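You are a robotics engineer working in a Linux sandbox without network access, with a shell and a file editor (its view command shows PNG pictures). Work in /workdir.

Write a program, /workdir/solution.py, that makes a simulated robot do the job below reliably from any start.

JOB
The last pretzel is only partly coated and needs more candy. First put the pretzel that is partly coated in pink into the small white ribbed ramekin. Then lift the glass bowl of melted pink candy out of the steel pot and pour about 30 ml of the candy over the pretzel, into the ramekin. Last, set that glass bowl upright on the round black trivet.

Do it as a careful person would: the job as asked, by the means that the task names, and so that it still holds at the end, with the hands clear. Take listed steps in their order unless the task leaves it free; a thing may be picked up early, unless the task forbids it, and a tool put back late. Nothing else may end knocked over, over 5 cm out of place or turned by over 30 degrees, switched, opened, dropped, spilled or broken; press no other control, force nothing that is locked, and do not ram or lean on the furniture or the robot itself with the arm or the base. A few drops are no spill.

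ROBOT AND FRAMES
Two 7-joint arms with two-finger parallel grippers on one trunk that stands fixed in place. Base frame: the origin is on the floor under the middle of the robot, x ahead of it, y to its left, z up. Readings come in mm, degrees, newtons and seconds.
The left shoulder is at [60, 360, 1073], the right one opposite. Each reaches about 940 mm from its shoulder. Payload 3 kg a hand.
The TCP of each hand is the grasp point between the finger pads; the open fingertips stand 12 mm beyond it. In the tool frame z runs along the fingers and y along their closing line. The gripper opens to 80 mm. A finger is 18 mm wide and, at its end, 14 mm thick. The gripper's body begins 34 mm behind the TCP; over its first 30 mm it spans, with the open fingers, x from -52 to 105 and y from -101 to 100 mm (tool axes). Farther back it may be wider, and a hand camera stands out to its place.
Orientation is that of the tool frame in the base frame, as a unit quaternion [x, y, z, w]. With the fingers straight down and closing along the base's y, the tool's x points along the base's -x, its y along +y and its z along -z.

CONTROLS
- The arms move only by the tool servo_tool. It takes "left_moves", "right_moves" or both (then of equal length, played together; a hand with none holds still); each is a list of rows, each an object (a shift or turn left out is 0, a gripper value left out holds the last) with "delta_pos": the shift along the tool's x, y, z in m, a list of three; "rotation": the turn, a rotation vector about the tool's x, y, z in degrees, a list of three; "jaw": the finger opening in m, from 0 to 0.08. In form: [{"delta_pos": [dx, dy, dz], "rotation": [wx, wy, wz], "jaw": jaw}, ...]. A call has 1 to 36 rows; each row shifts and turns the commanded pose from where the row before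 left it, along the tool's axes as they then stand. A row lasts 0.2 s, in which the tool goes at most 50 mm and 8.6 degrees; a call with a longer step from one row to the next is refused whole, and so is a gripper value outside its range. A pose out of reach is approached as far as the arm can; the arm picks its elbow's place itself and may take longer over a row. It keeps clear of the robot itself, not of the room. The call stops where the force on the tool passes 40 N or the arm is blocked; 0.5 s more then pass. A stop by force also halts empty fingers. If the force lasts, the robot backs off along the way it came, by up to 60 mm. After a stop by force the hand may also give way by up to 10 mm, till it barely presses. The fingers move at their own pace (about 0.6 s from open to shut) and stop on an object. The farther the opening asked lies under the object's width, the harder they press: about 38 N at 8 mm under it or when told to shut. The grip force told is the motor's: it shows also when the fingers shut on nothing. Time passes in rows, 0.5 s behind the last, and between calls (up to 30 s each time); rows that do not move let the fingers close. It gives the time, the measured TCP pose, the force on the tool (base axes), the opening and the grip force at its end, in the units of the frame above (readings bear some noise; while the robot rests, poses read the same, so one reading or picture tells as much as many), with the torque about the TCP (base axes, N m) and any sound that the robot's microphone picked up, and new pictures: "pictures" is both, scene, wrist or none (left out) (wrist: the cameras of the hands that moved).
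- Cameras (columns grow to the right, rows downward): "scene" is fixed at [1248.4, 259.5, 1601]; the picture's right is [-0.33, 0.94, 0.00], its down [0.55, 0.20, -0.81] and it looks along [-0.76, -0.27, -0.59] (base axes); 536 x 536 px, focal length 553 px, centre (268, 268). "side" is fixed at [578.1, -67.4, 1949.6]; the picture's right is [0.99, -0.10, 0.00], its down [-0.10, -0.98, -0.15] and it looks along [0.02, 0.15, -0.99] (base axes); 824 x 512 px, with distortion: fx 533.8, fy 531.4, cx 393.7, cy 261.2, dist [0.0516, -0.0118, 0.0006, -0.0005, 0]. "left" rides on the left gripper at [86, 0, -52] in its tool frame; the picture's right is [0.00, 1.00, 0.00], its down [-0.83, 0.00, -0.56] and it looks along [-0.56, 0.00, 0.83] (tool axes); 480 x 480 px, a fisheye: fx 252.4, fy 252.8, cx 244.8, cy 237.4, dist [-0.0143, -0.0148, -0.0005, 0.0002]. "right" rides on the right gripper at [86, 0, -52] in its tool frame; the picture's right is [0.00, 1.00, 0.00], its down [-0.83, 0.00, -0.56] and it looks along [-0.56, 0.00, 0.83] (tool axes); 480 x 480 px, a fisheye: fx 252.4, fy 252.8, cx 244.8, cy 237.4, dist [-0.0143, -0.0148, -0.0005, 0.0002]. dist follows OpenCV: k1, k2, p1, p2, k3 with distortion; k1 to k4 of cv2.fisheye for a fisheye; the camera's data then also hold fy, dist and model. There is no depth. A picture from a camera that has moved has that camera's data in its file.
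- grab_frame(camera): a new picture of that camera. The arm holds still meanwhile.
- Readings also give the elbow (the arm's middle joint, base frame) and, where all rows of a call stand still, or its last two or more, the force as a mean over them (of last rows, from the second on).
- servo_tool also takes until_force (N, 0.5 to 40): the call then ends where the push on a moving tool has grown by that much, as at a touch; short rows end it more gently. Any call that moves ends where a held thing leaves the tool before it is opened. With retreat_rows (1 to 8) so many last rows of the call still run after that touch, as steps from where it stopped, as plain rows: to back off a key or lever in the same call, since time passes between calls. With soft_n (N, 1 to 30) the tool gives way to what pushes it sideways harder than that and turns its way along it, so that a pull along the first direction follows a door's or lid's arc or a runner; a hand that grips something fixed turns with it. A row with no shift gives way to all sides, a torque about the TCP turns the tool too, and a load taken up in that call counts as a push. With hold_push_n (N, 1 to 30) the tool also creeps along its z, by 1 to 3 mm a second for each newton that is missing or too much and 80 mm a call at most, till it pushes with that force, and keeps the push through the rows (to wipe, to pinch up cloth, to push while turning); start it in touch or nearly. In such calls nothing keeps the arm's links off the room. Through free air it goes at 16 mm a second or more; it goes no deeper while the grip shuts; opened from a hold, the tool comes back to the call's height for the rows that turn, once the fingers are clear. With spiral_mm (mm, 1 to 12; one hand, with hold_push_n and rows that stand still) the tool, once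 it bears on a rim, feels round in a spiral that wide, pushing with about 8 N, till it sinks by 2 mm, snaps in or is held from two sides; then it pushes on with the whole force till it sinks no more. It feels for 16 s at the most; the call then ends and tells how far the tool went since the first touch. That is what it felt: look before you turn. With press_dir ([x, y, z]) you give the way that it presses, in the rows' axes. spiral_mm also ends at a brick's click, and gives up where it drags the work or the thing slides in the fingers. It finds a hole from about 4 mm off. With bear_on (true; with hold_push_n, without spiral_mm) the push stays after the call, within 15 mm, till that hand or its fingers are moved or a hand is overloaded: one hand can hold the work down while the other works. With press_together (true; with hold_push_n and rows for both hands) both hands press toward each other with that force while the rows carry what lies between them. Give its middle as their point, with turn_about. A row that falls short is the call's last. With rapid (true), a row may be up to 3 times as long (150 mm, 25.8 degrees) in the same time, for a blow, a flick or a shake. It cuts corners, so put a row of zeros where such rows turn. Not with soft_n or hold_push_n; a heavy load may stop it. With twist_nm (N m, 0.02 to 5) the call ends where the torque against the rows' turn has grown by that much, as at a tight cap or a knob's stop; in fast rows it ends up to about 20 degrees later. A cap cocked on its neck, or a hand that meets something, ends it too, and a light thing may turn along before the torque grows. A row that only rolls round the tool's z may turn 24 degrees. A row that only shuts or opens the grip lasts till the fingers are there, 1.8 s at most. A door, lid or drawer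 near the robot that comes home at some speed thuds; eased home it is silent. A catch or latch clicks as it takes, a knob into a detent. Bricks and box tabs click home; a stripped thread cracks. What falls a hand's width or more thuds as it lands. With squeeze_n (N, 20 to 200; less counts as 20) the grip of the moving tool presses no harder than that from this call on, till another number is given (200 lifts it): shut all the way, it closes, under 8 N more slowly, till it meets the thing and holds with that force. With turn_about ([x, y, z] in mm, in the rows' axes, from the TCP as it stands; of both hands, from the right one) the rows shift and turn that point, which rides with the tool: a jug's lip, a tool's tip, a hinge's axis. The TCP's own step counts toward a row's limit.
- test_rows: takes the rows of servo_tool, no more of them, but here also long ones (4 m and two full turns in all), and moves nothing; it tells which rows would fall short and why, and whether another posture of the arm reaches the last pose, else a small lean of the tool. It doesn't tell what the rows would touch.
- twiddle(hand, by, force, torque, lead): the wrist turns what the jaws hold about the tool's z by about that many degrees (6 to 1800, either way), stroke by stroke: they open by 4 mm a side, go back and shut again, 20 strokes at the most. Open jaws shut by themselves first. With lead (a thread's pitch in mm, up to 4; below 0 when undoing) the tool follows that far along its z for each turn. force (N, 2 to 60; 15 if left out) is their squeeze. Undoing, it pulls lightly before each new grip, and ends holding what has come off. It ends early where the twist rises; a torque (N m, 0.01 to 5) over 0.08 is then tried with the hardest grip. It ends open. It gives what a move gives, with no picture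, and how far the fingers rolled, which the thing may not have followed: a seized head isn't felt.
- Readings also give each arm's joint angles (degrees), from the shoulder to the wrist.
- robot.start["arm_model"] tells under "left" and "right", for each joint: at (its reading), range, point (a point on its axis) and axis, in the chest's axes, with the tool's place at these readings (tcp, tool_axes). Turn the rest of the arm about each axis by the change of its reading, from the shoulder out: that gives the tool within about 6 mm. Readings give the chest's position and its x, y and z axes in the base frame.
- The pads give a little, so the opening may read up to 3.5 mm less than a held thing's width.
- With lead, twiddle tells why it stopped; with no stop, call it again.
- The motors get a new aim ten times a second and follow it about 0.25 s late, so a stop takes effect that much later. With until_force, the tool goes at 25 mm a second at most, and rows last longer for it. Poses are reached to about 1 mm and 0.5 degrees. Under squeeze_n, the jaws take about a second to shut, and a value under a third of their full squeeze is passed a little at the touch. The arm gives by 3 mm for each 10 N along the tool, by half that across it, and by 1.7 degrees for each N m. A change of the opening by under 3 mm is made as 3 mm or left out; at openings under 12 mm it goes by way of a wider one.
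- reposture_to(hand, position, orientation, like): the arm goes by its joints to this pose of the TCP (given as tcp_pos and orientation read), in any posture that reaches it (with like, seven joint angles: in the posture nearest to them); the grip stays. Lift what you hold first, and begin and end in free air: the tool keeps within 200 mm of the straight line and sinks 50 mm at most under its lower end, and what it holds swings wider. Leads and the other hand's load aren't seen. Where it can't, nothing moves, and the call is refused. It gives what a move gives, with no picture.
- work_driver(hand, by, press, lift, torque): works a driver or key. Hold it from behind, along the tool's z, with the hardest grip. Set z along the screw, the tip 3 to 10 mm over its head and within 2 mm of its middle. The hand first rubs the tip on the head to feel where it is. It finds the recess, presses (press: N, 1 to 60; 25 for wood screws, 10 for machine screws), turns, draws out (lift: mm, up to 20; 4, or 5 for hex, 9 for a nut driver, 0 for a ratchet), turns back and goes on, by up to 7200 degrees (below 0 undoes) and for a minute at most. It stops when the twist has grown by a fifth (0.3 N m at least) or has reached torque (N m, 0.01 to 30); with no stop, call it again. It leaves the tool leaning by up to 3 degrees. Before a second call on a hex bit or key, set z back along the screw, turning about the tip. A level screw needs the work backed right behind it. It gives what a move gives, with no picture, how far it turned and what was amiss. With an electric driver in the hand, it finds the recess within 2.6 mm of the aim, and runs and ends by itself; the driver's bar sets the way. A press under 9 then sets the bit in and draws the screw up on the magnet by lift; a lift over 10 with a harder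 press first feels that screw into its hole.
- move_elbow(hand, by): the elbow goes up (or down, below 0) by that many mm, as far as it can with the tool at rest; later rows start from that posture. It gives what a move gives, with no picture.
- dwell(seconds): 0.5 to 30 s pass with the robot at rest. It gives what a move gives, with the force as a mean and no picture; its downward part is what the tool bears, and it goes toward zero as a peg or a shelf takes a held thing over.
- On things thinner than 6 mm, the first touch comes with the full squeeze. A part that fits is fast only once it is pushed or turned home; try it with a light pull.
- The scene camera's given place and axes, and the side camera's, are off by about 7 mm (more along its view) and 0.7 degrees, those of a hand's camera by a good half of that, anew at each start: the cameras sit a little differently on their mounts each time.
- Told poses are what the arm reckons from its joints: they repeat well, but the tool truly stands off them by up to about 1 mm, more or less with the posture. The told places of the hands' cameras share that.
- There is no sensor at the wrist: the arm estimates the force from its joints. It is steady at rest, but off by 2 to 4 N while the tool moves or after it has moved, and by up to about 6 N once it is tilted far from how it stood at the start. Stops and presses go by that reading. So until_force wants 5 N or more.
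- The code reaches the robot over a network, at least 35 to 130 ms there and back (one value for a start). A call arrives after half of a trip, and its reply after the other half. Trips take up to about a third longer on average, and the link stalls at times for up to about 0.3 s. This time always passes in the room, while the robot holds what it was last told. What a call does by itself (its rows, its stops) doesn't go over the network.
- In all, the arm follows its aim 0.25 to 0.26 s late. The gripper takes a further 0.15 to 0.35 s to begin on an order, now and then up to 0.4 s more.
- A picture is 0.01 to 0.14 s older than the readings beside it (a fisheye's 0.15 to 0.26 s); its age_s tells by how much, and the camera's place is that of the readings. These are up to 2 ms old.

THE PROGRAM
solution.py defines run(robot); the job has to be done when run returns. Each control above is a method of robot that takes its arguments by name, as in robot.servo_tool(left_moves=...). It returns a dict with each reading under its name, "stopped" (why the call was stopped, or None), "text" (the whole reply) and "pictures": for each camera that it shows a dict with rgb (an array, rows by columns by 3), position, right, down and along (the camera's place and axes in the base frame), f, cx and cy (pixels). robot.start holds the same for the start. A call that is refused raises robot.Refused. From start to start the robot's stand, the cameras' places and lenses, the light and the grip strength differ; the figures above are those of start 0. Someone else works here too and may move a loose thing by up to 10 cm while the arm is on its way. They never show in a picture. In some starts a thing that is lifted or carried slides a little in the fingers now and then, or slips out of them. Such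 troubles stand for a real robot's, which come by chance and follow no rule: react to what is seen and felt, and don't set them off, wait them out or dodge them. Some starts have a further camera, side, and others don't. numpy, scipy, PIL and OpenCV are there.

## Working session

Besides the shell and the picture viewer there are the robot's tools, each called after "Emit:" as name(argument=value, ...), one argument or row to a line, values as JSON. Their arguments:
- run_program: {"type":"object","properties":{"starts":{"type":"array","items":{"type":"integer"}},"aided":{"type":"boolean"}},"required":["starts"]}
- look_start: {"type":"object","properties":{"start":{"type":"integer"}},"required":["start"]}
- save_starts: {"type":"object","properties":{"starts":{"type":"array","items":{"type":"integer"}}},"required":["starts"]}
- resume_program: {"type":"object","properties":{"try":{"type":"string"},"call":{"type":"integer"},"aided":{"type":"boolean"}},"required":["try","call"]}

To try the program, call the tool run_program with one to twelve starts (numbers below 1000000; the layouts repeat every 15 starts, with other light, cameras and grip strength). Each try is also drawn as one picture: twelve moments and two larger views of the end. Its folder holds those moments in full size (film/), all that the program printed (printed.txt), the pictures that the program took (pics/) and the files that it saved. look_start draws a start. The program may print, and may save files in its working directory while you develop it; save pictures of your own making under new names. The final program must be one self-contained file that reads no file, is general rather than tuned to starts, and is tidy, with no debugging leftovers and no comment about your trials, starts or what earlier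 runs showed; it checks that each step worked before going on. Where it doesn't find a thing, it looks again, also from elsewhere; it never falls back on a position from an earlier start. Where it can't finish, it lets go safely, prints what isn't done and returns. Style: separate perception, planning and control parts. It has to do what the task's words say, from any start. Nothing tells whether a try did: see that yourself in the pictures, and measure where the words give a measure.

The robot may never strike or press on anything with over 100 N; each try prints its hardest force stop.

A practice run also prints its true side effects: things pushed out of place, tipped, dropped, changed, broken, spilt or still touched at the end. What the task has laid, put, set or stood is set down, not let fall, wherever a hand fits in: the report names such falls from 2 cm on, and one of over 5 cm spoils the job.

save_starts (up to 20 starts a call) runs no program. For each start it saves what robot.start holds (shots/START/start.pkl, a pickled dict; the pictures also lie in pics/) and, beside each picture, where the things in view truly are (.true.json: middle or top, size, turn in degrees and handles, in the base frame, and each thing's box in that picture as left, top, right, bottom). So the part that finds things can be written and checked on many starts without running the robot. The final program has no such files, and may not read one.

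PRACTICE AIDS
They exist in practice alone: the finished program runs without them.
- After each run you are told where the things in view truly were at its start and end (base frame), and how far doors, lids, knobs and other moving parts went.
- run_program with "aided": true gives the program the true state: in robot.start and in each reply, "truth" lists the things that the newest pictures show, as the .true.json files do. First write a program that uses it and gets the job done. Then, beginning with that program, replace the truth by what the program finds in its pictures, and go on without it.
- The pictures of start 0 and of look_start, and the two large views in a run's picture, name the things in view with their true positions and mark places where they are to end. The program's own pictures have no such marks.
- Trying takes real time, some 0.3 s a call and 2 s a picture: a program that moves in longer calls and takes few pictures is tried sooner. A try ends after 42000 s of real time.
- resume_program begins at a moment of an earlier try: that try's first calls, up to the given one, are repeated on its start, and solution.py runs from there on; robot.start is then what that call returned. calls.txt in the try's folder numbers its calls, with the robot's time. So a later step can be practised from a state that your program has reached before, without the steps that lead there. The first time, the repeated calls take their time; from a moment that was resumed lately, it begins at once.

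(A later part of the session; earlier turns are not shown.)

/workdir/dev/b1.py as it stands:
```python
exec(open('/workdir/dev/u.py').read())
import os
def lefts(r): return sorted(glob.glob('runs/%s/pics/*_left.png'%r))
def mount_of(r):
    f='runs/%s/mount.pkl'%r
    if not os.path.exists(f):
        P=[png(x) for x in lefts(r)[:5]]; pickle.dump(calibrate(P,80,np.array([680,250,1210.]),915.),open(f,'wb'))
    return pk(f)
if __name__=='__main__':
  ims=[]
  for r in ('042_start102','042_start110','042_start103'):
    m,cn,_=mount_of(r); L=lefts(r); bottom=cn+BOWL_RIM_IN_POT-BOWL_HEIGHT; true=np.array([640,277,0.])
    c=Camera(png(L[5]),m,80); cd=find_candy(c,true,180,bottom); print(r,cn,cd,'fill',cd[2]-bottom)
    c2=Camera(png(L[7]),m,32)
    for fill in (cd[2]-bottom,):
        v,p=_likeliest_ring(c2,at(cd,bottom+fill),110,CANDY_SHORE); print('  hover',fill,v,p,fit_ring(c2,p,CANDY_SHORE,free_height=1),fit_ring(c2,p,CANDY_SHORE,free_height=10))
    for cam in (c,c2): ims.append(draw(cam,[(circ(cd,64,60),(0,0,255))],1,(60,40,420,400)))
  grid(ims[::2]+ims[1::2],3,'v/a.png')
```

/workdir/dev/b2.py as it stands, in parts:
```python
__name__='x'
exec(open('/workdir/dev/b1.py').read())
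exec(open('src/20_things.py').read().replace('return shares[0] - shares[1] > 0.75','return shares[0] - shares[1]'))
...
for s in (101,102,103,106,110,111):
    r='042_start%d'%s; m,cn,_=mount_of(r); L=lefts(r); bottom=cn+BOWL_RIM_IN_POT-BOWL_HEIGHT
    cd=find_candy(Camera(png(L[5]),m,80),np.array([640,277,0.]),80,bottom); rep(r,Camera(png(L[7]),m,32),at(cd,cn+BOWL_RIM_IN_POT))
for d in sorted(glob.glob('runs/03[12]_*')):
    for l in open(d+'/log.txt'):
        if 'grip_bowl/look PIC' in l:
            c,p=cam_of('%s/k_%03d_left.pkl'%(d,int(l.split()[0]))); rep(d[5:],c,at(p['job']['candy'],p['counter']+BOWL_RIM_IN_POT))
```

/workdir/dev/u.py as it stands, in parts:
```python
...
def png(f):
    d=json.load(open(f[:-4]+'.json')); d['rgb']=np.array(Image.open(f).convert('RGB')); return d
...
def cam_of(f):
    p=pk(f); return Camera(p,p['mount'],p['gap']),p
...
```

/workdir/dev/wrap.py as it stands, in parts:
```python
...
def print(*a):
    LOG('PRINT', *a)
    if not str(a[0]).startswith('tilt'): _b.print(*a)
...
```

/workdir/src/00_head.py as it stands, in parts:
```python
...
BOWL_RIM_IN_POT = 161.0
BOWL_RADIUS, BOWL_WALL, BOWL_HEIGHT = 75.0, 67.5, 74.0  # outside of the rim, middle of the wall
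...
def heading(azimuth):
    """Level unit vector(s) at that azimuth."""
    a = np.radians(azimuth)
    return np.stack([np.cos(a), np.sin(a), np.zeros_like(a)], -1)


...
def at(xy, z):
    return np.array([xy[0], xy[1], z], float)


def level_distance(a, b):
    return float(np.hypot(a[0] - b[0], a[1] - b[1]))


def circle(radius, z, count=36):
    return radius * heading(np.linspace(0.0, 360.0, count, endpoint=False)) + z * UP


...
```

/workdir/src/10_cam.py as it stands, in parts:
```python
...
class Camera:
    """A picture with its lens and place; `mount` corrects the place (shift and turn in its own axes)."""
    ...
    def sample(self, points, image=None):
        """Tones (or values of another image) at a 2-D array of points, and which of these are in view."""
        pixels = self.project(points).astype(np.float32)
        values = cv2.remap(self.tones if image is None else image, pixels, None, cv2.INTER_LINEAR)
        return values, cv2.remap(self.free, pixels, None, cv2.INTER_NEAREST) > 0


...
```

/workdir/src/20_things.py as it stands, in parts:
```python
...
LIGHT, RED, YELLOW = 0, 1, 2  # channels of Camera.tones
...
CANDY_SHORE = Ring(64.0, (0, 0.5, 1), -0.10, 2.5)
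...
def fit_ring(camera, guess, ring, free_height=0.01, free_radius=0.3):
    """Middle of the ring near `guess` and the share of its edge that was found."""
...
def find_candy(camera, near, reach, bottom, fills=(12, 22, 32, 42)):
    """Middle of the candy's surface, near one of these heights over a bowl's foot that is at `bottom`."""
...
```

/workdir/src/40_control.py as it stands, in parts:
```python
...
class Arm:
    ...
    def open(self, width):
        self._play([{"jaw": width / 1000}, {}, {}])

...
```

View /workdir/v/a.png

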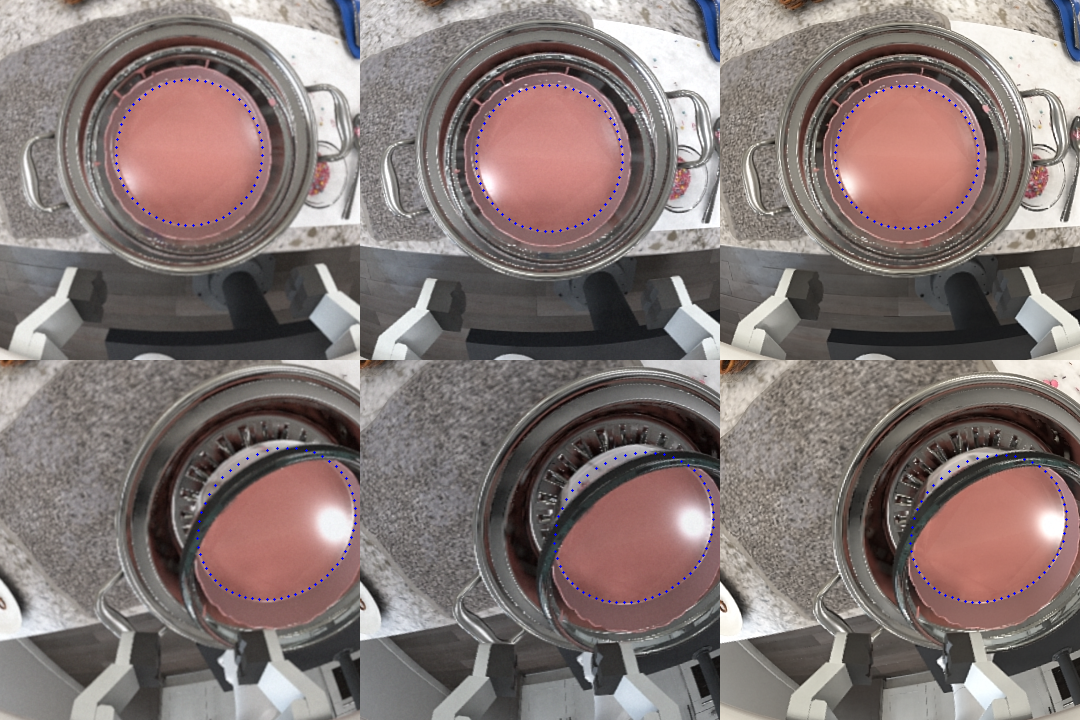

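```bash
cd /workdir && cat > dev/b3.py <<'E'
__name__='x'
exec(open('/workdir/dev/b1.py').read())
def score(c,candy,rim):
    # A: ring share
    p,share=fit_ring(c,candy,CANDY_SHORE)
    # B: pink just inside the mouth, none on the rim
    out=[]
    for radius in (56,71):
        t,seen=c.sample(rim+circle(radius,0,90)[None]); out.append(((t[...,RED]>0.15)&(t[...,LIGHT]>-1.0),seen))
    ok=out[0][1]&out[1][1]
    return share, (out[0][0]&~out[1][0]&ok).sum()/max(ok.sum(),45), level_distance(p,candy)
def rep(n,c,candy,cn):
    rim=at(candy,cn+BOWL_RIM_IN_POT)
    s='%s true %.2f %.2f d%.1f'%(n,*score(c,candy,rim))
    for d in (2,8,15,30,60):
        a=np.array([score(c,candy+d*heading(z),rim+d*heading(z)) for z in np.arange(0,360,45.)])
        s+=' | %d: %.2f-%.2f %.2f-%.2f'%(d,a[:,0].min(),a[:,0].max(),a[:,1].min(),a[:,1].max())
    print(s)
for s in (101,102,103,106,110,111):
    r='042_start%d'%s; m,cn,_=mount_of(r); L=lefts(r); bottom=cn+BOWL_RIM_IN_POT-BOWL_HEIGHT
    cd=find_candy(Camera(png(L[5]),m,80),np.array([640,277,0.]),80,bottom); rep(r,Camera(png(L[7]),m,32),cd,cn)
for d in sorted(glob.glob('runs/03[12]_*')):
    for l in open(d+'/log.txt'):
        if 'grip_bowl/look PIC' in l:
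            c,p=cam_of('%s/k_%03d_left.pkl'%(d,int(l.split()[0]))); rep(d[5:],c,np.array(p['job']['candy']),p['counter'])
E
timeout 500 python3 dev/b3.py
```

```text
042_start101 true 0.68 0.58 d0.8 | 2: 0.68-0.68 0.35-0.62 | 8: 0.00-0.61 0.21-0.55 | 15: 0.00-0.21 0.15-0.41 | 30: 0.00-0.33 0.05-0.43 | 60: 0.00-0.23 0.00-0.12
042_start102 true 0.50 0.60 d0.4 | 2: 0.49-0.50 0.37-0.64 | 8: 0.00-0.34 0.22-0.60 | 15: 0.00-0.22 0.13-0.41 | 30: 0.00-0.21 0.05-0.39 | 60: 0.00-0.00 0.00-0.13
042_start103 true 0.68 0.62 d1.1 | 2: 0.68-0.68 0.41-0.64 | 8: 0.00-0.67 0.24-0.59 | 15: 0.00-0.22 0.13-0.45 | 30: 0.00-0.29 0.05-0.44 | 60: 0.00-0.00 0.00-0.13
042_start106 true 0.72 0.59 d0.6 | 2: 0.71-0.72 0.34-0.61 | 8: 0.00-0.72 0.24-0.58 | 15: 0.00-0.23 0.12-0.41 | 30: 0.00-0.28 0.06-0.41 | 60: 0.00-0.20 0.00-0.12
042_start110 true 0.54 0.57 d1.3 | 2: 0.50-0.56 0.32-0.58 | 8: 0.00-0.26 0.19-0.53 | 15: 0.00-0.18 0.14-0.38 | 30: 0.00-0.32 0.06-0.39 | 60: 0.00-0.00 0.00-0.14
042_start111 true 0.67 0.63 d0.8 | 2: 0.67-0.68 0.35-0.63 | 8: 0.00-0.67 0.25-0.61 | 15: 0.00-0.29 0.12-0.45 | 30: 0.00-0.26 0.06-0.41 | 60: 0.00-0.00 0.00-0.11
031_start32 true 0.63 0.63 d0.9 | 2: 0.63-0.66 0.38-0.65 | 8: 0.00-0.36 0.25-0.62 | 15: 0.00-0.27 0.14-0.45 | 30: 0.00-0.26 0.05-0.43 | 60: 0.00-0.00 0.00-0.11
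031_start32 true 0.56 0.40 d1.4 | 2: 0.53-0.56 0.25-0.63 | 8: 0.00-0.52 0.19-0.64 | 15: 0.00-0.23 0.11-0.57 | 30: 0.00-0.32 0.05-0.42 | 60: 0.00-0.00 0.00-0.11
031_start33 true 0.74 0.60 d0.2 | 2: 0.73-0.77 0.32-0.59 | 8: 0.21-0.68 0.23-0.55 | 15: 0.00-0.24 0.12-0.39 | 30: 0.00-0.27 0.06-0.39 | 60: 0.00-0.00 0.00-0.12
031_start34 true 0.67 0.58 d0.8 | 2: 0.67-0.71 0.32-0.61 | 8: 0.00-0.66 0.24-0.53 | 15: 0.00-0.24 0.14-0.39 | 30: 0.00-0.30 0.05-0.44 | 60: 0.00-0.00 0.00-0.14
031_start35 true 0.62 0.66 d1.2 | 2: 0.61-0.63 0.40-0.66 | 8: 0.00-0.64 0.28-0.62 | 15: 0.00-0.24 0.12-0.46 | 30: 0.00-0.30 0.06-0.41 | 60: 0.00-0.00 0.00-0.13
031_start36 true 0.72 0.61 d0.7 | 2: 0.72-0.72 0.34-0.61 | 8: 0.00-0.71 0.24-0.59 | 15: 0.00-0.22 0.14-0.40 | 30: 0.00-0.37 0.05-0.35 | 60: 0.00-0.23 0.00-0.13
031_start37 true 0.58 0.58 d1.6 | 2: 0.58-0.59 0.25-0.58 | 8: 0.00-0.38 0.23-0.57 | 15: 0.00-0.22 0.14-0.39 | 30: 0.00-0.26 0.04-0.42 | 60: 0.00-0.00 0.00-0.12
032_start38 true 0.67 0.59 d1.1 | 2: 0.66-0.67 0.31-0.61 | 8: 0.00-0.50 0.25-0.57 | 15: 0.00-0.21 0.12-0.40 | 30: 0.00-0.23 0.05-0.37 | 60: 0.00-0.00 0.00-0.16
032_start39 true 0.72 0.64 d0.6 | 2: 0.69-0.71 0.34-0.66 | 8: 0.00-0.71 0.21-0.62 | 15: 0.00-0.23 0.11-0.44 | 30: 0.00-0.27 0.06-0.38 | 60: 0.00-0.00 0.00-0.13
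032_start40 true 0.71 0.59 d0.7 | 2: 0.68-0.71 0.31-0.61 | 8: 0.00-0.69 0.23-0.58 | 15: 0.00-0.22 0.12-0.41 | 30: 0.00-0.37 0.05-0.41 | 60: 0.00-0.19 0.00-0.11
032_start41 true 0.72 0.60 d1.1 | 2: 0.72-0.72 0.39-0.63 | 8: 0.00-0.72 0.25-0.62 | 15: 0.00-0.26 0.12-0.43 | 30: 0.00-0.28 0.05-0.42 | 60: 0.00-0.00 0.00-0.12
032_start42 true 0.60 0.58 d0.9 | 2: 0.60-0.61 0.31-0.60 | 8: 0.00-0.60 0.23-0.57 | 15: 0.00-0.22 0.12-0.41 | 30: 0.00-0.24 0.06-0.39 | 60: 0.00-0.00 0.00-0.12
032_start43 true 0.70 0.64 d0.9 | 2: 0.70-0.70 0.48-0.65 | 8: 0.00-0.70 0.27-0.62 | 15: 0.00-0.22 0.13-0.42 | 30: 0.00-0.26 0.05-0.46 | 60: 0.00-0.00 0.00-0.15
032_start44 true 0.58 0.57 d0.6 | 2: 0.58-0.59 0.39-0.61 | 8: 0.00-0.58 0.19-0.59 | 15: 0.00-0.21 0.10-0.42 | 30: 0.00-0.27 0.06-0.37 | 60: 0.00-0.00 0.00-0.13
032_start45 true 0.70 0.62 d1.7 | 2: 0.68-0.70 0.46-0.66 | 8: 0.00-0.68 0.24-0.64 | 15: 0.00-0.22 0.13-0.44 | 30: 0.00-0.26 0.06-0.38 | 60: 0.00-0.00 0.00-0.10
```

```bash
cd /workdir && ls runs/042_start104 runs/043_start104; sed -n 18,45p runs/042_start104/calls.txt | cut -c1-220; cat runs/043_start104/printed.txt | head -40; cat dev/x2.py | head -60
```

```text
runs/042_start104:
calls.txt
film
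film.png
pics
printed.txt
solution.py

runs/043_start104:
calls.txt
film
film.png
printed.txt
solution.py
18 48.4 s servo_tool
19 49.3 s servo_tool
20 51.0 s servo_tool
21 51.9 s servo_tool
22 55.2 s servo_tool
23 56.1 s servo_tool
24 57.7 s servo_tool
25 59.0 s servo_tool
26 60.6 s servo_tool
27 61.7 s servo_tool
28 62.3 s servo_tool
29 62.8 s servo_tool
30 64.3 s servo_tool
31 65.9 s servo_tool
32 67.4 s servo_tool
33 68.4 s servo_tool
34 72.1 s servo_tool
35 73.1 s servo_tool
36 73.2 s grab_frame
37 74.5 s servo_tool
38 78.4 s servo_tool
39 79.4 s servo_tool
40 81.1 s servo_tool
41 82.0 s servo_tool
42 85.5 s servo_tool
43 86.4 s servo_tool
44 88.0 s servo_tool
45 89.3 s servo_tool
58.0 [608.7, -201.0, 946.7] [0.727, -0.686, -0.001, -0.001]
[47.0, 42.9, 38.0] 32.266666666666666 (32.8, 15.4)
32.5 3.1
32.8 3.4
32.8 3.1
def EXP(j):
    pour = Pour(azimuth_of(SHOULDER["left"] - j.ramekin) + 88, 22.0); R = j.right; L = j.left
    j.fill = 22.0; j.aim = np.array([-7., -10, 0])
    j.tilt_bowl(pour, 59.5, 2)
    for k in range(6): L.robot.dwell(seconds=3); R.glance()
    j.tilt_bowl(pour, 10, 3); R.look()
    L.move(L.pose.shifted([-20, 120, 110]), step=25)
    c = j.ramekin - 10 * UP
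    for el, az in ((50, 200), (50, 300), (85, 180)):
        R.rise_to(1080); R.travel(view_pose(c + 170 * (np.cos(np.radians(el)) * heading(az) + np.sin(np.radians(el)) * UP), c, heading(az) - UP)); R.look()
    j.set_bowl_on_trivet(); j.clear_hands(); WEIGH(j)
    import shutil; shutil.copy('scale.png', 'scale0.png')
    h = np.array([_x0[0] + 40, -565 + 42, 972.]); Q = DOWN
    R.travel(Pose(h + [0, 0, 80], Q)); R.move(Pose(h, Q), step=10); R.shut(); R.move(Pose(h + [0, 0, 130], Q), step=20)
    d = np.array([800, -380, 1080.]); R.move(Pose(d, Q), step=25); R.move(hand_down(d, 0, -70), spin=6); L.robot.dwell(seconds=6); R.move(Pose(d, Q), spin=8); L.robot.dwell(seconds=2)
    R.move(Pose(h + [0, 0, 130], Q), step=25); R.move(Pose(h + [0, 0, 25], Q), step=20); R.feel_toward(Pose(h - [0, 0, 3], Q), force=8, step=4); R.open(22); R.move(Pose(h + [0, 0, 90], Q))
    c = np.array([_x0[0] - 35, -565, 933.]); R.move(view_pose(c + [-60, 0, 150], c, heading(0.), 10))
    from PIL import Image
    Image.fromarray(R.look().rgb).save('scale.png')
```

```bash
cd /workdir && for r in 036_start39 037_start39 038_start43 039_start43 040_start39 041_start39; do echo "== $r"; head -c 2600 runs/$r/printed.txt; done
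```

```text
== 036_start39
== 037_start39
200 36>35.9/0.0,35.9/0.1 35>35.1/0.1,35.1/0.0 34>34.0/0.0,34.0/0.0 34>34.0/0.1,34.0/0.0 33.6>33.3/0.4,33.3/0.3 33.6>33.3/0.8,33.3/0.3 33>31.8/4.7,31.8/4.6 33>33.3/0.1,33.3/0.5
20 35>35.1/0.1,35.1/0.0 34>34.4/0.1,34.4/0.0 34>34.4/0.0,34.4/0.1 33.6>33.3/0.6,33.3/0.6 33.6>33.7/0.4,33.7/0.1 33>32.9/1.6,32.9/0.8 33>33.3/0.8,33.3/0.9
200 34>34.0/0.0,34.0/0.1 33>30.0/20.8,33.3/0.0 32>31.4/4.6,31.4/5.2 32>31.4/5.1,31.4/5.2 31>28.9/23.7,28.9/23.2
20 34>33.7/0.0,33.7/0.0 33>32.6/0.0,32.6/0.1 32>31.8/0.9,31.8/0.5 32>31.8/0.2,31.8/0.1 31>30.7/2.3,30.7/2.6
== 038_start43
34 A39 33.3/4.9 33.3/5.0 33.3/5.0 33.3/4.0 33.3/4.8
34 B+3 33.4/4.7 33.3/4.0 33.3/4.5 33.3/4.8 33.3/4.3
34 Cmv 33.3/4.7 33.3/4.7 33.3/4.9 33.3/4.5 33.3/4.5
34 Drp 33.3/4.2 33.3/4.5 34.0/1.6 31.7/20.6 34.2/1.3
33.6 A39 34.0/2.8 33.3/4.7 34.0/1.9 31.6/21.7 31.6/22.5
33.6 B+3 33.2/5.4 34.0/2.2 31.6/22.0 33.2/4.8 34.0/1.8
33.6 Cmv 31.6/21.8 31.6/21.9 31.6/22.6 33.2/5.0 34.0/2.4
33.6 Drp 31.6/21.9 33.2/4.8 34.0/2.0 31.6/22.1 33.2/4.9
33 A39 31.5/23.2 33.7/3.0 33.7/2.4 33.7/2.7 33.7/2.8
33 B+3 33.7/2.7 33.7/3.8 33.7/2.8 33.7/2.5 33.7/3.1
33 Cmv 33.7/3.3 33.7/3.3 33.7/2.4 33.7/3.1 33.7/2.8
33 Drp 33.7/3.0 31.5/23.2 33.5/2.5 33.5/2.8 31.5/22.9
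32 A39 33.0/5.3 33.0/5.5 33.0/5.7 33.0/5.5 33.0/5.3
32 B+3 32.9/5.5 33.0/5.4 33.0/4.9 31.7/25.4 32.9/5.8
32 Cmv 32.9/6.1 33.0/5.8 33.0/5.3 32.9/5.9 32.9/6.2
32 Drp 32.9/5.6 32.9/6.0 32.9/5.8 33.1/4.7 33.1/4.8
== 039_start43
40.0-4>36.0/0.0 40.0-5>35.0/0.1 39.0-5>34.4/1.4 38.4-5>34.1/1.3 38.1-6>33.5/4.1 37.5-6>33.3/4.8
40.3-4>36.3/0.1 40.3-5>35.3/0.1 39.3-5>34.5/0.5 38.5-6>33.7/3.0 37.7-6>33.3/4.8 37.3-6>32.9/7.6
39.9-4>35.9/0.1 39.9-5>34.9/0.0 38.9-5>34.3/1.3 38.3-5>34.0/2.2 38.0-6>33.5/4.3 37.5-6>33.3/4.8
40.3-4>36.3/0.1 40.3-5>35.3/0.1 39.3-5>34.5/1.1 38.5-6>33.7/3.6 37.7-6>33.3/4.1 37.3-6>32.9/7.3
39.9-4>35.9/0.1 39.9-5>34.9/0.0 38.9-5>34.3/0.8 38.3-5>34.0/2.1 38.0-6>33.5/4.0 37.5-6>33.2/5.2
40.1-4>36.2/0.0 40.1-5>35.2/0.0 39.2-5>34.5/0.5 38.5-6>33.5/3.7 37.6-6>33.3/4.3 37.3-6>32.9/7.3
== 040_start39
40.0-4>35.9/0.1 40.0-5>35.1/0.1 38.9-5>34.4/0.8 38.5-6>33.7/3.5 37.4-5>30.0/21.0 34.8-4>31.8/3.2
39.6-4>35.5/0.1 39.6-5>34.8/0.1 38.9-5>34.8/0.1 38.9-6>32.9/0.3 36.6-5>31.1/4.4 35.1-4>31.8/2.5
40.0-4>35.9/0.0 40.0-5>34.8/0.1 38.9-5>34.0/0.0 37.7-5>32.9/0.1 37.0-5>32.2/1.4 36.3-5>31.8/2.1
40.0-4>35.9/0.1 40.0-5>34.8/0.0 38.9-5>34.0/0.0 37.7-5>32.9/0.0 37.0-5>32.2/1.0 36.3-5>31.8/2.2
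40.0-4>35.9/0.0 40.0-5>34.8/0.2 38.9-5>34.0/0.1 37.7-5>32.9/0.0 37.0-5>32.2/1.4 36.3-5>31.8/2.3
40.0-4>35.9/0.0 40.0-5>34.8/0.0 38.9-5>34.0/0.0 37.7-5>32.9/0.0 37.0-5>32.2/1.2 36.3-5>31.8/2.4
== 041_start39
0.42 33.0>33.7/2 31.7>33.3/4 31.4>32.6/11 30.3>31.8/5 33.0>34.0/0 31.7>32.6/2 30.6>32.2/4 30.3>28.9/24 32.6>32.6/0 31.6>31.8/0 30.9>31.8/0 29.9>28.5/24 33.4>33.3/0 32.4>32.6/0 31.3>31.4/0 29.5>30.3/3 33.4>33.3/0 32.4>32.6/0 31.3>31.4/0 29.5>30.3/3 33.4>33.3/0 32.4>32.6/0 31.3>31.4/0 29.5>30.3/3 33.4>33.3/0 32.4>32.6/0 31.3>31.4/0 29.5>30.3/3
0.3 33.4>33.3/0 32.4>32.6/0 31.3>31.4/0 29.5>30.3/3 33.4>33.3/0 32.4>32.6/0 31.3>31.4/0 29.5>30.3/3 33.4>33.3/0 32.4>32.6/0 31.3>31.4/0 29.5>30.3/2 33.4>33.3/0 32.4>32.6/0 31.3>31.4/1 29.5>30.3/3 33.4>33.3/0 32.4>32.6/0 31.3>31.4/1 29.5>30.3/3 33.4>33.3/0 32.4>32.6/0 31.3>31.4/0 29.5>30.3/3 33.4>33.3/0 32.4>32.6/0 31.3>31.4/0 29.5>30.3/3
0.15 33.4>33.3/0 32.4>32.6/0 31.3>31.4/0 29.5>30.3/2 33.4>33.3/0 32.4>32.6/0 31.3>31.4/0 29.5>28.1/25 33.0>32.9/0 32.0>31.8/0 30.9>31.1/1 30.1>30.3/1 33.4>33.7/0 32.4>32.6/0 30.6>30.7/1 29.8>30.3/2 33.4>33.3/0 32.4>32.2/0 31.3>31.4/0 30.1>28.1/22 33.0>32.9/0 32.0>31.8/0 30.9>31.1/1 30.1>30.3/2 33.4>33.7/0 32.4>32.6/0 30.6>30.7/1 29.8>30.3/2
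```

```bash
cd /workdir && grep -n -A14 "def pinch" runs/032_start39/solution.py; for r in 033_start39 034_start39 036_start39; do echo "== $r"; tail -12 runs/$r/solution.py | cut -c1-200; head -c 600 runs/$r/printed.txt; done; for r in 038_start43 039_start43 043_start104; do echo "== $r"; tail -32 runs/$r/solution.py | cut -c1-220; done; ls -d runs/*start24
```

```text
862:    def pinch(self, widest, narrowest):
863-        """Shuts a little farther each time, to a light grip that spares a brittle thing; tells if it has one."""
864-        self.open(widest + LEAST_JAW_STEP)
865-        for width in np.arange(widest, narrowest, -1.2):
866-            self._play([{"jaw": width / 1000}], squeeze_n=20)
867-            if self.squeeze > LIGHT_GRIP:
868-                return True
869-            self.open(max(self.gap, width) + LEAST_JAW_STEP)
870-        return False
871-
872-    def look(self):
873-        """The hand camera's picture, once the hand has come to rest."""
874-        self._play([{}, {}], pictures="wrist")
875-        return Camera(self.state["pictures"][self.side], self.mount, self.gap)
876-
== 033_start39
    for w in np.arange(36,32.9,-0.2):
        a=j(40); out.append('%.1f:%.1f/%.1f'%(w,a,j(w,squeeze_n=20)))
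    print('from 40',*out); out=[]
    for w in np.arange(36,32.9,-0.2):
        a=j(w+4); out.append('%.1f:%.1f/%.1f'%(w,a,j(w,squeeze_n=20)))
    print('from +4',*out); out=[]
    for w in np.arange(36,32.9,-0.2):
        a=j(50); out.append('%.1f:%.1f/%.1f'%(w,a,j(w,squeeze_n=20)))
    print('from 50',*out); out=[]
    for w in np.arange(36,32.9,-0.2):
        a=j(40,squeeze_n=200); out.append('%.1f:%.1f/%.1f'%(w,a,j(w)))
    print('200',*out); out=[]
from 40 36.0:40.0/35.9 35.8:40.0/35.9 35.6:40.0/35.9 35.4:40.0/35.1 35.2:40.0/35.1 35.0:40.0/35.1 34.8:40.0/35.1 34.6:40.0/35.1 34.4:40.0/34.0 34.2:40.0/34.0 34.0:40.0/34.0 33.8:40.0/34.0 33.6:40.0/34.0 33.4:40.0/32.9 33.2:40.0/32.9 33.0:40.0/34.0
from +4 36.0:40.0/35.9 35.8:40.0/35.9 35.6:40.0/35.9 35.4:38.9/35.1 35.2:38.9/35.1 35.0:38.9/35.1 34.8:38.9/35.1 34.6:38.9/35.1 34.4:38.1/34.0 34.2:38.1/34.0 34.0:38.1/34.0 33.8:38.1/34.0 33.6:38.1/34.0 33.4:37.0/32.9 33.2:37.0/32.9 33.0:37.0/32.9
from 50 36.0:50.0/36.6 35.8:50.3/35.5 35.6:49.6/37.7 35.4:49.6/34.8 35.2:49.6/34.8 35.0:49.6/34.8 34.8:4== 034_start39
import numpy as np
def run(robot):
    rng=np.random.default_rng(0); R=[]
    def j(w,**k):
        a=robot.servo_tool(right_moves=[{"jaw":w/1000}],**k)['right_finger_gap']
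        b=robot.dwell(seconds=0.5)['right_finger_gap']; R.append((w,a,b)); return b
    j(40,squeeze_n=20)
    for i in range(80):
        w=round(rng.uniform(32,36),1); g=j(w); j(round(g+rng.uniform(3,5 if i<30 else 20),1))
    np.save('j.npy',np.array(R))
== 036_start39
    rng=np.random.default_rng(0); R=[]
    def j(w,**k):
        r=robot.servo_tool(right_moves=[{"jaw":w/1000}],**k); a=r['right_gripper_force']
        r=robot.dwell(seconds=0.6); return r['right_finger_gap'],a,r['right_gripper_force']
    def probe(lo):
        while 1:
            j(rng.uniform(50,58)); g=j(rng.uniform(38.5,39.5))[0]
            g2=j(g+3.2)[0]-3; g3=j(g2+7)[0]-7; g4=j(g3+2)[0]-2
            e=np.mean([g,g2,g3,g4]); n=np.floor(e-lo)
            if e-n<lo+0.4: break
        x=j(g4-n,squeeze_n=20); print('%.2f(%.1f)>%.1f/%.1f/%.1f'%(e-n,np.ptp([g,g2,g3,g4]),*x),end=' ')
    for lo in (35.2,34.9,34.7,34.5,34.4,34.3,34.2,34.1,34.0,34.8,33.8,33.6,34.6,33.4,33.2,33.0,34.6,32.6,32.2,34.6,33.6): probe(lo)
== 038_start43
def run(robot):
    def J(w): return {"jaw":w/1000}
    def go(rows,**k):
        r=robot.servo_tool(right_moves=rows,**k); return r['right_finger_gap'],r['right_gripper_force']
    e={"delta_pos":[0,0,0.00005]}; f={"delta_pos":[0,0,-0.00005]}
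    forms={'A39':lambda w:(go([J(39)]),go([J(w)],squeeze_n=20))[1],
           'B+3':lambda w:(go([J(w+3.2)]),go([J(w)],squeeze_n=20))[1],
           'Cmv':lambda w:(go([J(39)]),go([dict(e,**J(w)),f,e,f,e,f],squeeze_n=20))[1],
           'Drp':lambda w:(go([J(w+6)]),go([dict((e,f)[i%2],**J(w+5-i)) for i in range(6)]+[e,f],squeeze_n=20))[1]}
    for w in (34,33.6,33,32):
        for n,fn in forms.items():
            print(w,n,*['%.1f/%.1f'%fn(w) for _ in range(5)],flush=True)
== 039_start43
def run(robot):
    def go(w,**k):
        r=robot.servo_tool(right_moves=[{"jaw":w/1000}],**k); return r['right_finger_gap'],r['right_gripper_force']
    g=36
    for rep in range(6):
        out=[]
        for w in (36,35,34,33,32,31):
            o=go(max(g,w)+4)[0]
            g,f=go(o-round(o-w)+0.25,squeeze_n=20); out.append('%.1f-%d>%.1f/%.1f'%(o,round(o-w),g,f))
        print(*out,flush=True)
== 043_start104
import numpy as np
def run(robot):
    def go(w,n=0,**k):
        r=robot.servo_tool(right_moves=[{"jaw":w/1000}]+[{}]*n,**k); return r['right_finger_gap'],r['right_gripper_force']
    print(robot.start['right_finger_gap'],robot.start['right_tcp_pos'],robot.start['right_orientation'])
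    gaps=[go(32+s,2)[0] for s in (15,11,6)]; gap=float(np.mean([g-round(g-gaps[-1]) for g in gaps])); w=gap-round(gap-32)+0.3
    print(gaps,w,go(w,squeeze_n=20))
    for i in range(3):
        r=robot.dwell(seconds=0.5); print(r['right_finger_gap'],r['right_gripper_force'])
runs/014_start24
runs/015_start24
runs/016_start24
runs/018_start24
runs/019_start24
runs/020_start24
runs/021_start24
runs/022_start24
runs/023_start24
runs/024_start24
runs/025_start24
runs/026_start24
runs/027_start24
```

```bash
cd /workdir && for n in 018 019 020 021 022 023 024 025 026 027; do r=${n}_start24; echo "== $r $(wc -l < runs/$r/solution.py)"; if [ $(wc -l < runs/$r/solution.py) -lt 40 ]; then cat runs/$r/solution.py | cut -c1-200 | tail -9; else tail -7 runs/$r/solution.py | cut -c1-200; fi; head -c 700 runs/$r/printed.txt; done
```

```text
== 018_start24 1358
        _run(spy)
        j = _job[0]; LOG('JOB', j.counter, j.left.mount, j.right.mount, j.fill, j.candy, j.ramekin, j.trivet)
        if DEV.get('weigh'): WEIGH(j)
    except Exception:
        _b.print(_tb.format_exc()[-900:])
DEV = {}
DRY(); DEV['wait']=10
Trying the pretzel again: the right arm was stopped: stopped in row 3 (right hand): the held thing left the tool; the commanded pose is now the measured one.
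Done, with about 0 ml of candy poured.
== 019_start24 7
def run(robot):
    out=[]
    for w in (40,36.9,33.8,30.7,0):
        r=robot.servo_tool(right_moves=[{'jaw':w/1000}],squeeze_n=28 if w==0 else 20)
        out.append((w,r['right_finger_gap'],r['right_gripper_force']))
    r=robot.servo_tool(right_moves=[{'delta_pos':[0,0,-0.01]}]*3); out.append((r['right_finger_gap'],r['right_gripper_force']))
    print(out)
[(40, 40.0, 0.0), (36.9, 37.2, 0.1), (33.8, 34.0, 0.2), (30.7, 31.0, 11.8), (0, 27.2, 24.3), (26.8, 22.7)]
== 020_start24 1385
        _run(spy)
        j = _job[0]; LOG('JOB', j.counter, j.left.mount, j.right.mount, j.fill, j.candy, j.ramekin, j.trivet)
        if DEV.get('weigh'): WEIGH(j)
    except Exception:
        _b.print(_tb.format_exc()[-900:])
DEV = {}
DEV['weigh']=1; DEV['targets']=[22,28,34]
Trying the pretzel again: the right arm was stopped: stopped in row 2 (right hand): the held thing left the tool; the commanded pose is now the measured one.
Done, with about 34 ml of candy poured.
_to(1080); R.travel(view_pose(c + 185 * (np.cos(np.radians(el)) * heading(az) + np.sin(np.radians(el)) * UP), c, heading(az) - UP)); R.look()
                     ~~~~~~~~^^^^^^^^^^^^^^^^^^^^^^^^^^^^^^^^^^^^^^^^^^^^^^^^^^^^^^^^^^^^^^^^^^^^^^^^^^^^^^^^^^^^^^^^^^^^^^^^^^^^^^^^^^^^^^^^
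  File "solution.py", line 825, in travel
    self.move(last, within=within)
    ~~~~~~~~~^^^^^^^^^^^^^^^^^^^^^
  File "solution.py", line 815, in move
    self.follow(path(self.side, self.pose, goal, step, spin), widt== 021_start24 2
def run(robot):
    robot.dwell(seconds=0.5)
== 022_start24 2
def run(robot):
    robot.dwell(seconds=0.5)
== 023_start24 2
def run(robot):
    robot.dwell(seconds=0.5)
== 024_start24 1423
        try:
            arm.move(P.shifted(10 * UP), step=3); r = 'held %.1f/%.1f' % (arm.gap, arm.squeeze)
        except Mishap: r = 'SLIP'
        _b.print(k, 'touch %.1f z %.1f' % (t, z), np.round(P.pos[:2] - p.pos[:2], 1), 'yaw %.0f' % yaw, *o[-3:], r)
        arm.move(P, step=3); arm.open(arm.gap + 6); arm.move(P.shifted(20 * UP))

DEV.update(n=6, up=0.6, want=13)
0 touch 945.6 z 945.6 [0.6 1. ] yaw 91 28.8/8.4 28.4/12.6 27.0/7.0 held 27.0/7.5
1 touch 945.6 z 945.9 [-1.3  1.3] yaw 90 31.0/0.1 30.0/0.7 26.8/26.5 held 26.4/24.9
2 touch 945.6 z 945.8 [-0.4  0.6] yaw 91 27.0/2.2 26.8/2.2 26.4/5.1 held 26.4/4.5
3 touch 945.5 z 945.6 [ 0.1 -0.1] yaw 90 26.8/1.4 26.6/2.9 26.2/4.4 held 26.2/3.7
4 touch 945.4 z 945.5 [-0.7 -0.4] yaw 87 28.4/0.1 27.4/0.3 24.4/27.1 held 24.4/26.8
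5 touch 945.6 z 946.2 [ 0.6 -0.2] yaw 87 27.0/0.1 26.4/1.3 25.4/3.1 held 25.6/3.9
== 025_start24 1419
            arm.move(P.shifted(10 * UP), step=3); r = 'held %.1f/%.1f' % (arm.gap, arm.squeeze)
        except Mishap: r = 'SLIP'
        t3 = T(j)
        _b.print(off, np.round(P.pos - c, 1), *o, 'moved', np.array(t2['centre']) - c, t2['yaw'] - t['yaw'], t2['tilt'], r, np.array(t3['centre']) - c, t3['tilt'])
        arm.move(P, step=3); arm.open(arm.gap + 8); arm.move(P.shifted(14 * UP))

DEV.update(offs=[-15,-11,-7,-4,-1,2,5,9], up=1.3, w0=42)
-15 [  0.3 -14.9  10.1] 30.8/6.3 30.0/13.1 28.2/17.5 moved [0. 0. 0.] 0.0 0 held 28.0/17.6 [ 0.  0. 10.] 0
-11 [  0.  -11.2   9.9] 29.2/5.0 28.8/8.8 28.0/17.9 moved [0. 0. 0.] 0.0 0 held 28.0/18.1 [ 0.  0. 10.] 0
-7 [-0.2 -6.9 10.1] 29.2/5.6 28.8/9.1 28.0/17.4 moved [0. 0. 0.] 0.0 0 held 28.0/17.4 [ 0.  0. 10.] 0
-4 [-0.8 -3.9 10.4] 28.4/2.9 27.6/5.8 27.2/14.9 moved [-1. -2.  0.] 0.0 0 held 27.2/15.9 [-1. -1. 10.] 0
-1 [ 0.2 -1.1 10.1] 30.0/0.5 28.4/7.2 27.4/18.1 moved [0. 0. 0.] 0.0 0 held 27.4/17.6 [ 0.  0. 11.] 0
2 [-0.3  1.3  8.9] 29.0/3.9 28.4/7.1 27.4/17.7 moved [-1.  2.  0.] 0.0 0 held 27.4/17.3 [-1.  2. 10.] 0
5 [1.1 5.3 9.9] 32.6/0.8 31.2/5.3 29.8/16.5 moved [1. 0. 0.] -1.0 0 held 2== 026_start24 1419
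            arm.move(P.shifted(10 * UP), step=3); r = 'held %.1f/%.1f' % (arm.gap, arm.squeeze)
        except Mishap: r = 'SLIP'
        t3 = T(j)
        _b.print(off, np.round(P.pos - c, 1), *o, 'moved', np.array(t2['centre']) - c, t2['yaw'] - t['yaw'], t2['tilt'], r, np.array(t3['centre']) - c, t3['tilt'])
        arm.move(P, step=3); arm.open(arm.gap + 8); arm.move(P.shifted(14 * UP))

DEV.update(offs=[-8,-10,-6,-9], up=1.5, w0=42)
-8 [-0.1 -7.9 10.6] 31.0/6.3 30.0/13.1 28.2/17.6 moved [0. 0. 0.] -1.0 0 held 28.0/17.6 [ 0.  0. 10.] 0
-10 [  0.  -11.   10.5] 29.2/5.6 28.8/8.7 28.0/17.6 moved [0. 0. 0.] 0.0 0 held 28.0/17.6 [ 0.  0. 10.] 0
-6 [ 0.4 -6.1 10.1] 29.2/5.2 28.8/8.2 27.8/18.0 moved [0. 0. 0.] 1.0 0 held 27.8/17.6 [ 0.  0. 10.] 0
-9 [-0.2 -8.7 10.4] 30.4/1.6 28.4/10.4 27.8/18.6 moved [0. 1. 0.] -1.0 0 held 27.8/17.7 [ 0.  0. 10.] 0
== 027_start24 1405
    for k in range(DEV['n']):
        try: j.pick_pretzel(); _b.print(k, np.round(arm.pose.pos, 1), arm.gap, arm.squeeze)
        except Mishap as m: _b.print(k, m)
        j.let_go_of_pretzel()
    j.put_pretzel_into_ramekin()

DEV.update(n=4)
0 [ 658.9 -197.3  952.9] 33.0 5.5
1 [ 657.6 -197.   952.9] 33.2 4.9
2 [ 657.6 -195.6  952.8] 33.2 5.4
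3 [ 656.2 -196.8  953.2] 33.2 4.4
```

```bash
cd /workdir && cat > solution.py <<'E'
def run(robot):
    def go(rows,**k):
        t=go.t; r=robot.servo_tool(right_moves=rows,**k); go.t=r['time_s']; return r['right_finger_gap'],r['right_gripper_force'],go.t-t,r
    go.t=robot.start['time_s']
    J=lambda w:{"jaw":w/1000}
    e={"delta_pos":[0,0,0.00005]}; f={"delta_pos":[0,0,-0.00005]}
    for name,form,k in (('only',lambda w:[J(w),{},{},{}],{}),('move',lambda w:[dict(e,**J(w)),f,e,f,e,f],{}),('only20',lambda w:[J(w),{},{},{}],{'squeeze_n':20})):
        out=[]
        for d in (0.6,1.0,1.3,1.7,2.0,2.3,2.7):
            go([J(60),{}]); g=go([J(50),{},{},{}])[0]
            a=go(form(g-d),**k); out.append('%.1f-%.1f>%.1f(%.1fs)'%(g,d,a[0],a[2]))
        print(name,*out,flush=True)
    print(a[3]['text'][:900])
E
```

```text
(no output)
```

Emit:
resume_program(
  try="042_start104",
  call=23,
)

```text
start 104: the program ran to its end; ended at 151 s after 63 calls; force stops 0; side effects: none; picture: runs/044_start104/film.png
truly, at the start (base frame, mm): pink dipped pretzel middle [610.0, -209.0, 937.0], turned -90.0 degrees; ramekin middle [700.0, -60.0, 938.0], turned -90.0 degrees; glass dipping bowl middle [640.0, 277.0, 1038.0], turned -90.0 degrees; trivet middle [610.0, -210.0, 924.0], turned -90.0 degrees; parchment box lid middle [833.0, -237.0, 956.0], turned to -0.0 degrees (shut 0.0, open 150.0); steamer insert middle [649.0, 280.0, 1025.0], turned -79.0 degrees; parchment paper box middle [833.0, -237.0, 935.0], turned -143.0 degrees; small glass bowl middle [618.0, 105.0, 934.0], turned -90.0 degrees; dial middle [870.0, -430.0, 963.0], turned to 0.0 degrees (shut 0.0, open 355.0); steel pot middle [648.0, 280.0, 988.0], turned -80.0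 degrees; ribbed spoon middle [631.0, 20.0, 923.0], turned -6.0 degrees; kitchen timer middle [870.0, -430.0, 932.0], turned -105.0 degrees; kitchen scale middle [635.0, -565.0, 924.0], turned -90.0 degrees; parchment sheet middle [691.0, 26.0, 917.0], its own corners [[539.0, 300.0, 915.0], [546.0, -271.0, 926.0], [840.0, -192.0, 946.0], [844.0, 300.0, 915.0]], 99% lying open
truly, at the end (base frame, mm): pink dipped pretzel middle [610.0, -209.0, 937.0], turned -90.0 degrees; ramekin middle [700.0, -60.0, 938.0], turned -90.0 degrees; glass dipping bowl middle [640.0, 277.0, 1038.0], turned -90.0 degrees; trivet middle [610.0, -210.0, 924.0], turned -90.0 degrees; steamer insert middle [649.0, 280.0, 1025.0], turned -79.0 degrees; ribbed spoon middle [631.0, 20.0, 923.0], turned -6.0 degrees; parchment box lid middle [833.0, -237.0, 956.0], turned to -0.0 degrees (shut 0.0, open 150.0); parchment paper box middle [833.0, -237.0, 935.0], turned -143.0 degrees; parchment sheet middle [691.0, 26.0, 918.0], its own corners [[539.0, 300.0, 915.0], [546.0, -271.0, 926.0], [838.0, -189.0, 952.0], [844.0, 300.0, 915.0]], 99% lying open; steel pot middle [648.0, 280.0, 988.0], turned -80.0 degrees; small glass bowl middle [618.0, 105.0, 934.0], turned -90.0 degrees; kitchen towel middle [689.0, 395.0, 917.0], its own corners [[523.0, 566.0, 917.0], [569.0, 198.0, 917.0], [853.0, 224.0, 917.0], [815.0, 588.0, 917.0]], 100% lying open; kitchen timer middle [870.0, -430.0, 932.0], turned -105.0 degrees; dial middle [870.0, -430.0, 963.0], turned to 0.0 degrees (shut 0.0, open 355.0); kitchen scale middle [635.0, -565.0, 924.0], turned -90.0 degrees; spoon rest middle [920.0, 0.0, 929.0], turned 0.0 degrees
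truly, parts that move: parchment box lid turns from 0 (shut) to 150 (open) degrees: -0 at the start, -0 to -0 on the way, -0 at the end; dial turns from 0 (shut) to 355 (open) degrees: 0 at the start, 0 to 0 on the way, 0 at the end
only 49.9-0.6>49.9(1.4s) 49.9-1.0>49.9(1.3s) 49.9-1.3>49.9(1.4s) 49.9-1.7>47.0(1.3s) 49.9-2.0>47.0(1.4s) 49.9-2.3>47.0(1.4s) 49.9-2.7>47.0(1.3s)
move 49.9-0.6>49.9(1.8s) 49.9-1.0>49.9(1.7s) 49.9-1.3>49.9(1.8s) 49.9-1.7>47.0(1.8s) 49.9-2.0>47.0(1.7s) 49.9-2.3>47.0(1.8s) 49.9-2.7>47.0(1.7s)
only20 49.9-0.6>49.9(1.4s) 49.9-1.0>49.9(1.3s) 49.9-1.3>49.9(1.4s) 49.9-1.7>47.0(1.4s) 50.2-2.0>47.3(1.3s) 50.2-2.3>47.3(1.4s) 50.2-2.7>47.3(1.3s)
time_s: 150.8
left_tcp_pos: [620.1, 250.0, 1209.7]
left_orientation: [0.975, 0.04, 0.218, -0.011]
left_wrist_force: [-3.3, -0.8, -0.3]
left_mean force: [-3.3, -0.83, -0.34]
left_wrist_torque: [0.12, -0.54, 0.09]
left_finger_gap: 80.0
left_gripper_force: 0.0
left_joint angles: [33.8, -12.6, -19.3, 119.2, -16.1, 49.8, -153.3]
left_elbow: [80.9, 379.0, 1398.0]
right_tcp_pos: [608.7, -201.0, 946.7]
right_orientation: [0.727, -0.686, -0.001, -0.001]
right_wrist_force: [-0.4, -1.7, 0.3]
right_mean force: [-0.42, -1.74, 0.27]
right_wrist_torque: [0.21, -0.14, -0.11]
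right_finger_gap: 47.3
right_gripper_force: 0.0
right_joint angles: [19.5, 12.9, -3.5, 121.4, 1.2, 45.7, -78.0]
right_elbow: [204.0, -314.0, 1363.1]
right joints allow a turn about the tool's z of: [200.0, -130.0]
chest position: [0.0, -0.1, 1073.1]
chest axes: [[1.0, 0.0, 0.0], [0.0, 1.0, 0.0], [0.0, 0.0, 1.0]]
```

```bash
cd /workdir && cat > solution.py <<'E'
def run(robot):
    def go(w,n=3,**k):
        r=robot.servo_tool(right_moves=[{"jaw":w/1000}]+[{}]*n,**k); return r['right_finger_gap'],r['right_gripper_force']
    for rep in range(18):
        go(50,1); g,f=go(39+rep%3); out=['%.1f'%g]
        for i in range(4):
            g,f=go(g-2.1,squeeze_n=20); out.append('%.1f/%.1f'%(g,f))
            if f>2.5: break
        print(*out,flush=True)
E
```

```text
(no output)
```

Emit:
resume_program(
  try="032_start43",
  call=24,
)

```text
start 43: the program ran to its end; ended at 190 s after 88 calls; force stops 0; side effects: dipped is still touched; picture: runs/045_start43/film.png
truly, at the start (base frame, mm): pink dipped pretzel middle [610.0, -209.0, 937.0], turned -90.0 degrees; ramekin middle [700.0, -60.0, 938.0], turned -90.0 degrees; glass dipping bowl middle [640.0, 277.0, 1038.0], turned -90.0 degrees; trivet middle [610.0, -210.0, 924.0], turned -90.0 degrees; steamer insert middle [649.0, 280.0, 1025.0], turned -79.0 degrees; steel pot middle [648.0, 280.0, 988.0], turned -80.0 degrees; kitchen scale middle [635.0, -565.0, 924.0], turned -90.0 degrees; small glass bowl middle [618.0, 105.0, 934.0], turned -90.0 degrees; kitchen scale tare button middle [549.0, -620.0, 934.0], slid to -0.0 (shut 0.0, open 2.0); parchment box lid middle [833.0, -237.0, 956.0], turned to -0.0 degrees (shut 0.0, open 150.0); dial middle [870.0, -430.0,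 963.0], turned to 0.0 degrees (shut 0.0, open 355.0); kitchen towel middle [689.0, 395.0, 917.0], its own corners [[523.0, 566.0, 917.0], [569.0, 198.0, 917.0], [853.0, 224.0, 917.0], [815.0, 588.0, 917.0]], 100% lying open; ribbed spoon middle [631.0, 20.0, 923.0], turned -6.0 degrees; parchment paper box middle [833.0, -237.0, 935.0], turned -143.0 degrees; parchment sheet middle [691.0, 26.0, 917.0], its own corners [[539.0, 300.0, 915.0], [546.0, -271.0, 926.0], [840.0, -192.0, 945.0], [844.0, 300.0, 915.0]], 99% lying open; kitchen timer middle [870.0, -430.0, 932.0], turned -105.0 degrees
truly, at the end (base frame, mm): pink dipped pretzel middle [609.0, -209.0, 937.0], turned -89.0 degrees; ramekin middle [700.0, -60.0, 938.0], turned -90.0 degrees; glass dipping bowl middle [640.0, 277.0, 1038.0], turned -90.0 degrees; trivet middle [610.0, -210.0, 924.0], turned -90.0 degrees; steamer insert middle [649.0, 280.0, 1025.0], turned -79.0 degrees; ribbed spoon middle [631.0, 20.0, 923.0], turned -6.0 degrees; parchment box lid middle [833.0, -237.0, 956.0], turned to -0.0 degrees (shut 0.0, open 150.0); parchment paper box middle [833.0, -237.0, 935.0], turned -143.0 degrees; parchment sheet middle [691.0, 26.0, 918.0], its own corners [[539.0, 300.0, 915.0], [546.0, -271.0, 926.0], [838.0, -188.0, 953.0], [844.0, 300.0, 915.0]], 99% lying open; steel pot middle [648.0, 280.0, 988.0], turned -80.0 degrees; small glass bowl middle [617.0, 104.0, 934.0], turned -90.0 degrees; kitchen towel middle [689.0, 395.0, 917.0], its own corners [[523.0, 566.0, 917.0], [569.0, 198.0, 917.0], [853.0, 224.0, 917.0], [815.0, 588.0, 917.0]], 100% lying open; kitchen timer middle [870.0, -430.0, 932.0], turned -105.0 degrees; dial middle [870.0, -430.0, 963.0], turned to 0.0 degrees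 (shut 0.0, open 355.0); kitchen scale middle [635.0, -565.0, 924.0], turned -90.0 degrees; spoon rest middle [920.0, 0.0, 929.0], turned 0.0 degrees
truly, parts that move: kitchen scale tare button slides from 0 (shut) to 2 (open) mm: -0 at the start, -0 to -0 on the way, -0 at the end; parchment box lid turns from 0 (shut) to 150 (open) degrees: -0 at the start, -0 to -0 on the way, -0 at the end; dial turns from 0 (shut) to 355 (open) degrees: 0 at the start, 0 to 0 on the way, 0 at the end
39.0 36.0/0.0 33.9/2.2 33.1/6.2
40.1 37.1/0.0 34.5/1.1 33.3/5.2
40.9 38.0/0.0 34.9/0.1 33.4/4.3
39.4 36.4/0.1 34.1/1.9 33.1/5.8
40.1 37.2/0.1 34.5/1.0 33.3/5.1
40.3 37.3/0.2 34.5/1.0 33.3/4.9
39.0 36.0/0.0 33.9/2.9
39.6 36.6/0.1 34.2/1.2 33.2/5.9
40.1 37.2/0.1 34.5/0.9 33.3/5.2
39.3 36.3/0.0 34.0/1.9 33.1/6.1
39.7 36.7/0.0 34.2/1.5 31.5/25.6
40.6 37.6/0.2 34.6/0.0 31.7/25.3
39.0 36.1/0.0 34.0/2.0 33.1/6.0
40.1 37.2/0.2 34.5/0.5 33.3/5.0
40.3 37.3/0.1 34.5/0.3 31.5/24.1
38.6 35.6/0.0 33.7/2.7
39.8 36.9/0.0 34.3/1.8 33.2/5.5
40.9 38.0/0.0 34.9/0.1 33.4/4.7
```

```bash
cd /workdir && cat > solution.py <<'E'
def run(robot):
    T=[robot.start['time_s']]
    def call(rows,**k):
        r=robot.servo_tool(right_moves=rows,**k); d=r['time_s']-T[0]; T[0]=r['time_s']; return r['right_finger_gap'],r['right_gripper_force'],d
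    def go(w,n,**k): return call([{"jaw":w/1000}]+[{}]*n,**k)
    e={"delta_pos":[0,0,0.0001]}; f={"delta_pos":[0,0,-0.0001]}
    w=32
    for name,n,reps in (('B',5,30),('A',0,30)):
        out=[]
        for rep in range(reps):
            g=go(w+6,4)[0]
            a=go(g-round(g-w)+0.25,n,squeeze_n=20); b=call([f,e])
            out.append('%.1f>%.1f/%.0f(%.1f)%.0f'%(g,a[0],a[1],a[2],b[1]))
            if b[1]<1.5: w-=1
            if 8<b[1]<15: w+=1
        print(name,*out,flush=True)
E
```

```text
(no output)
```

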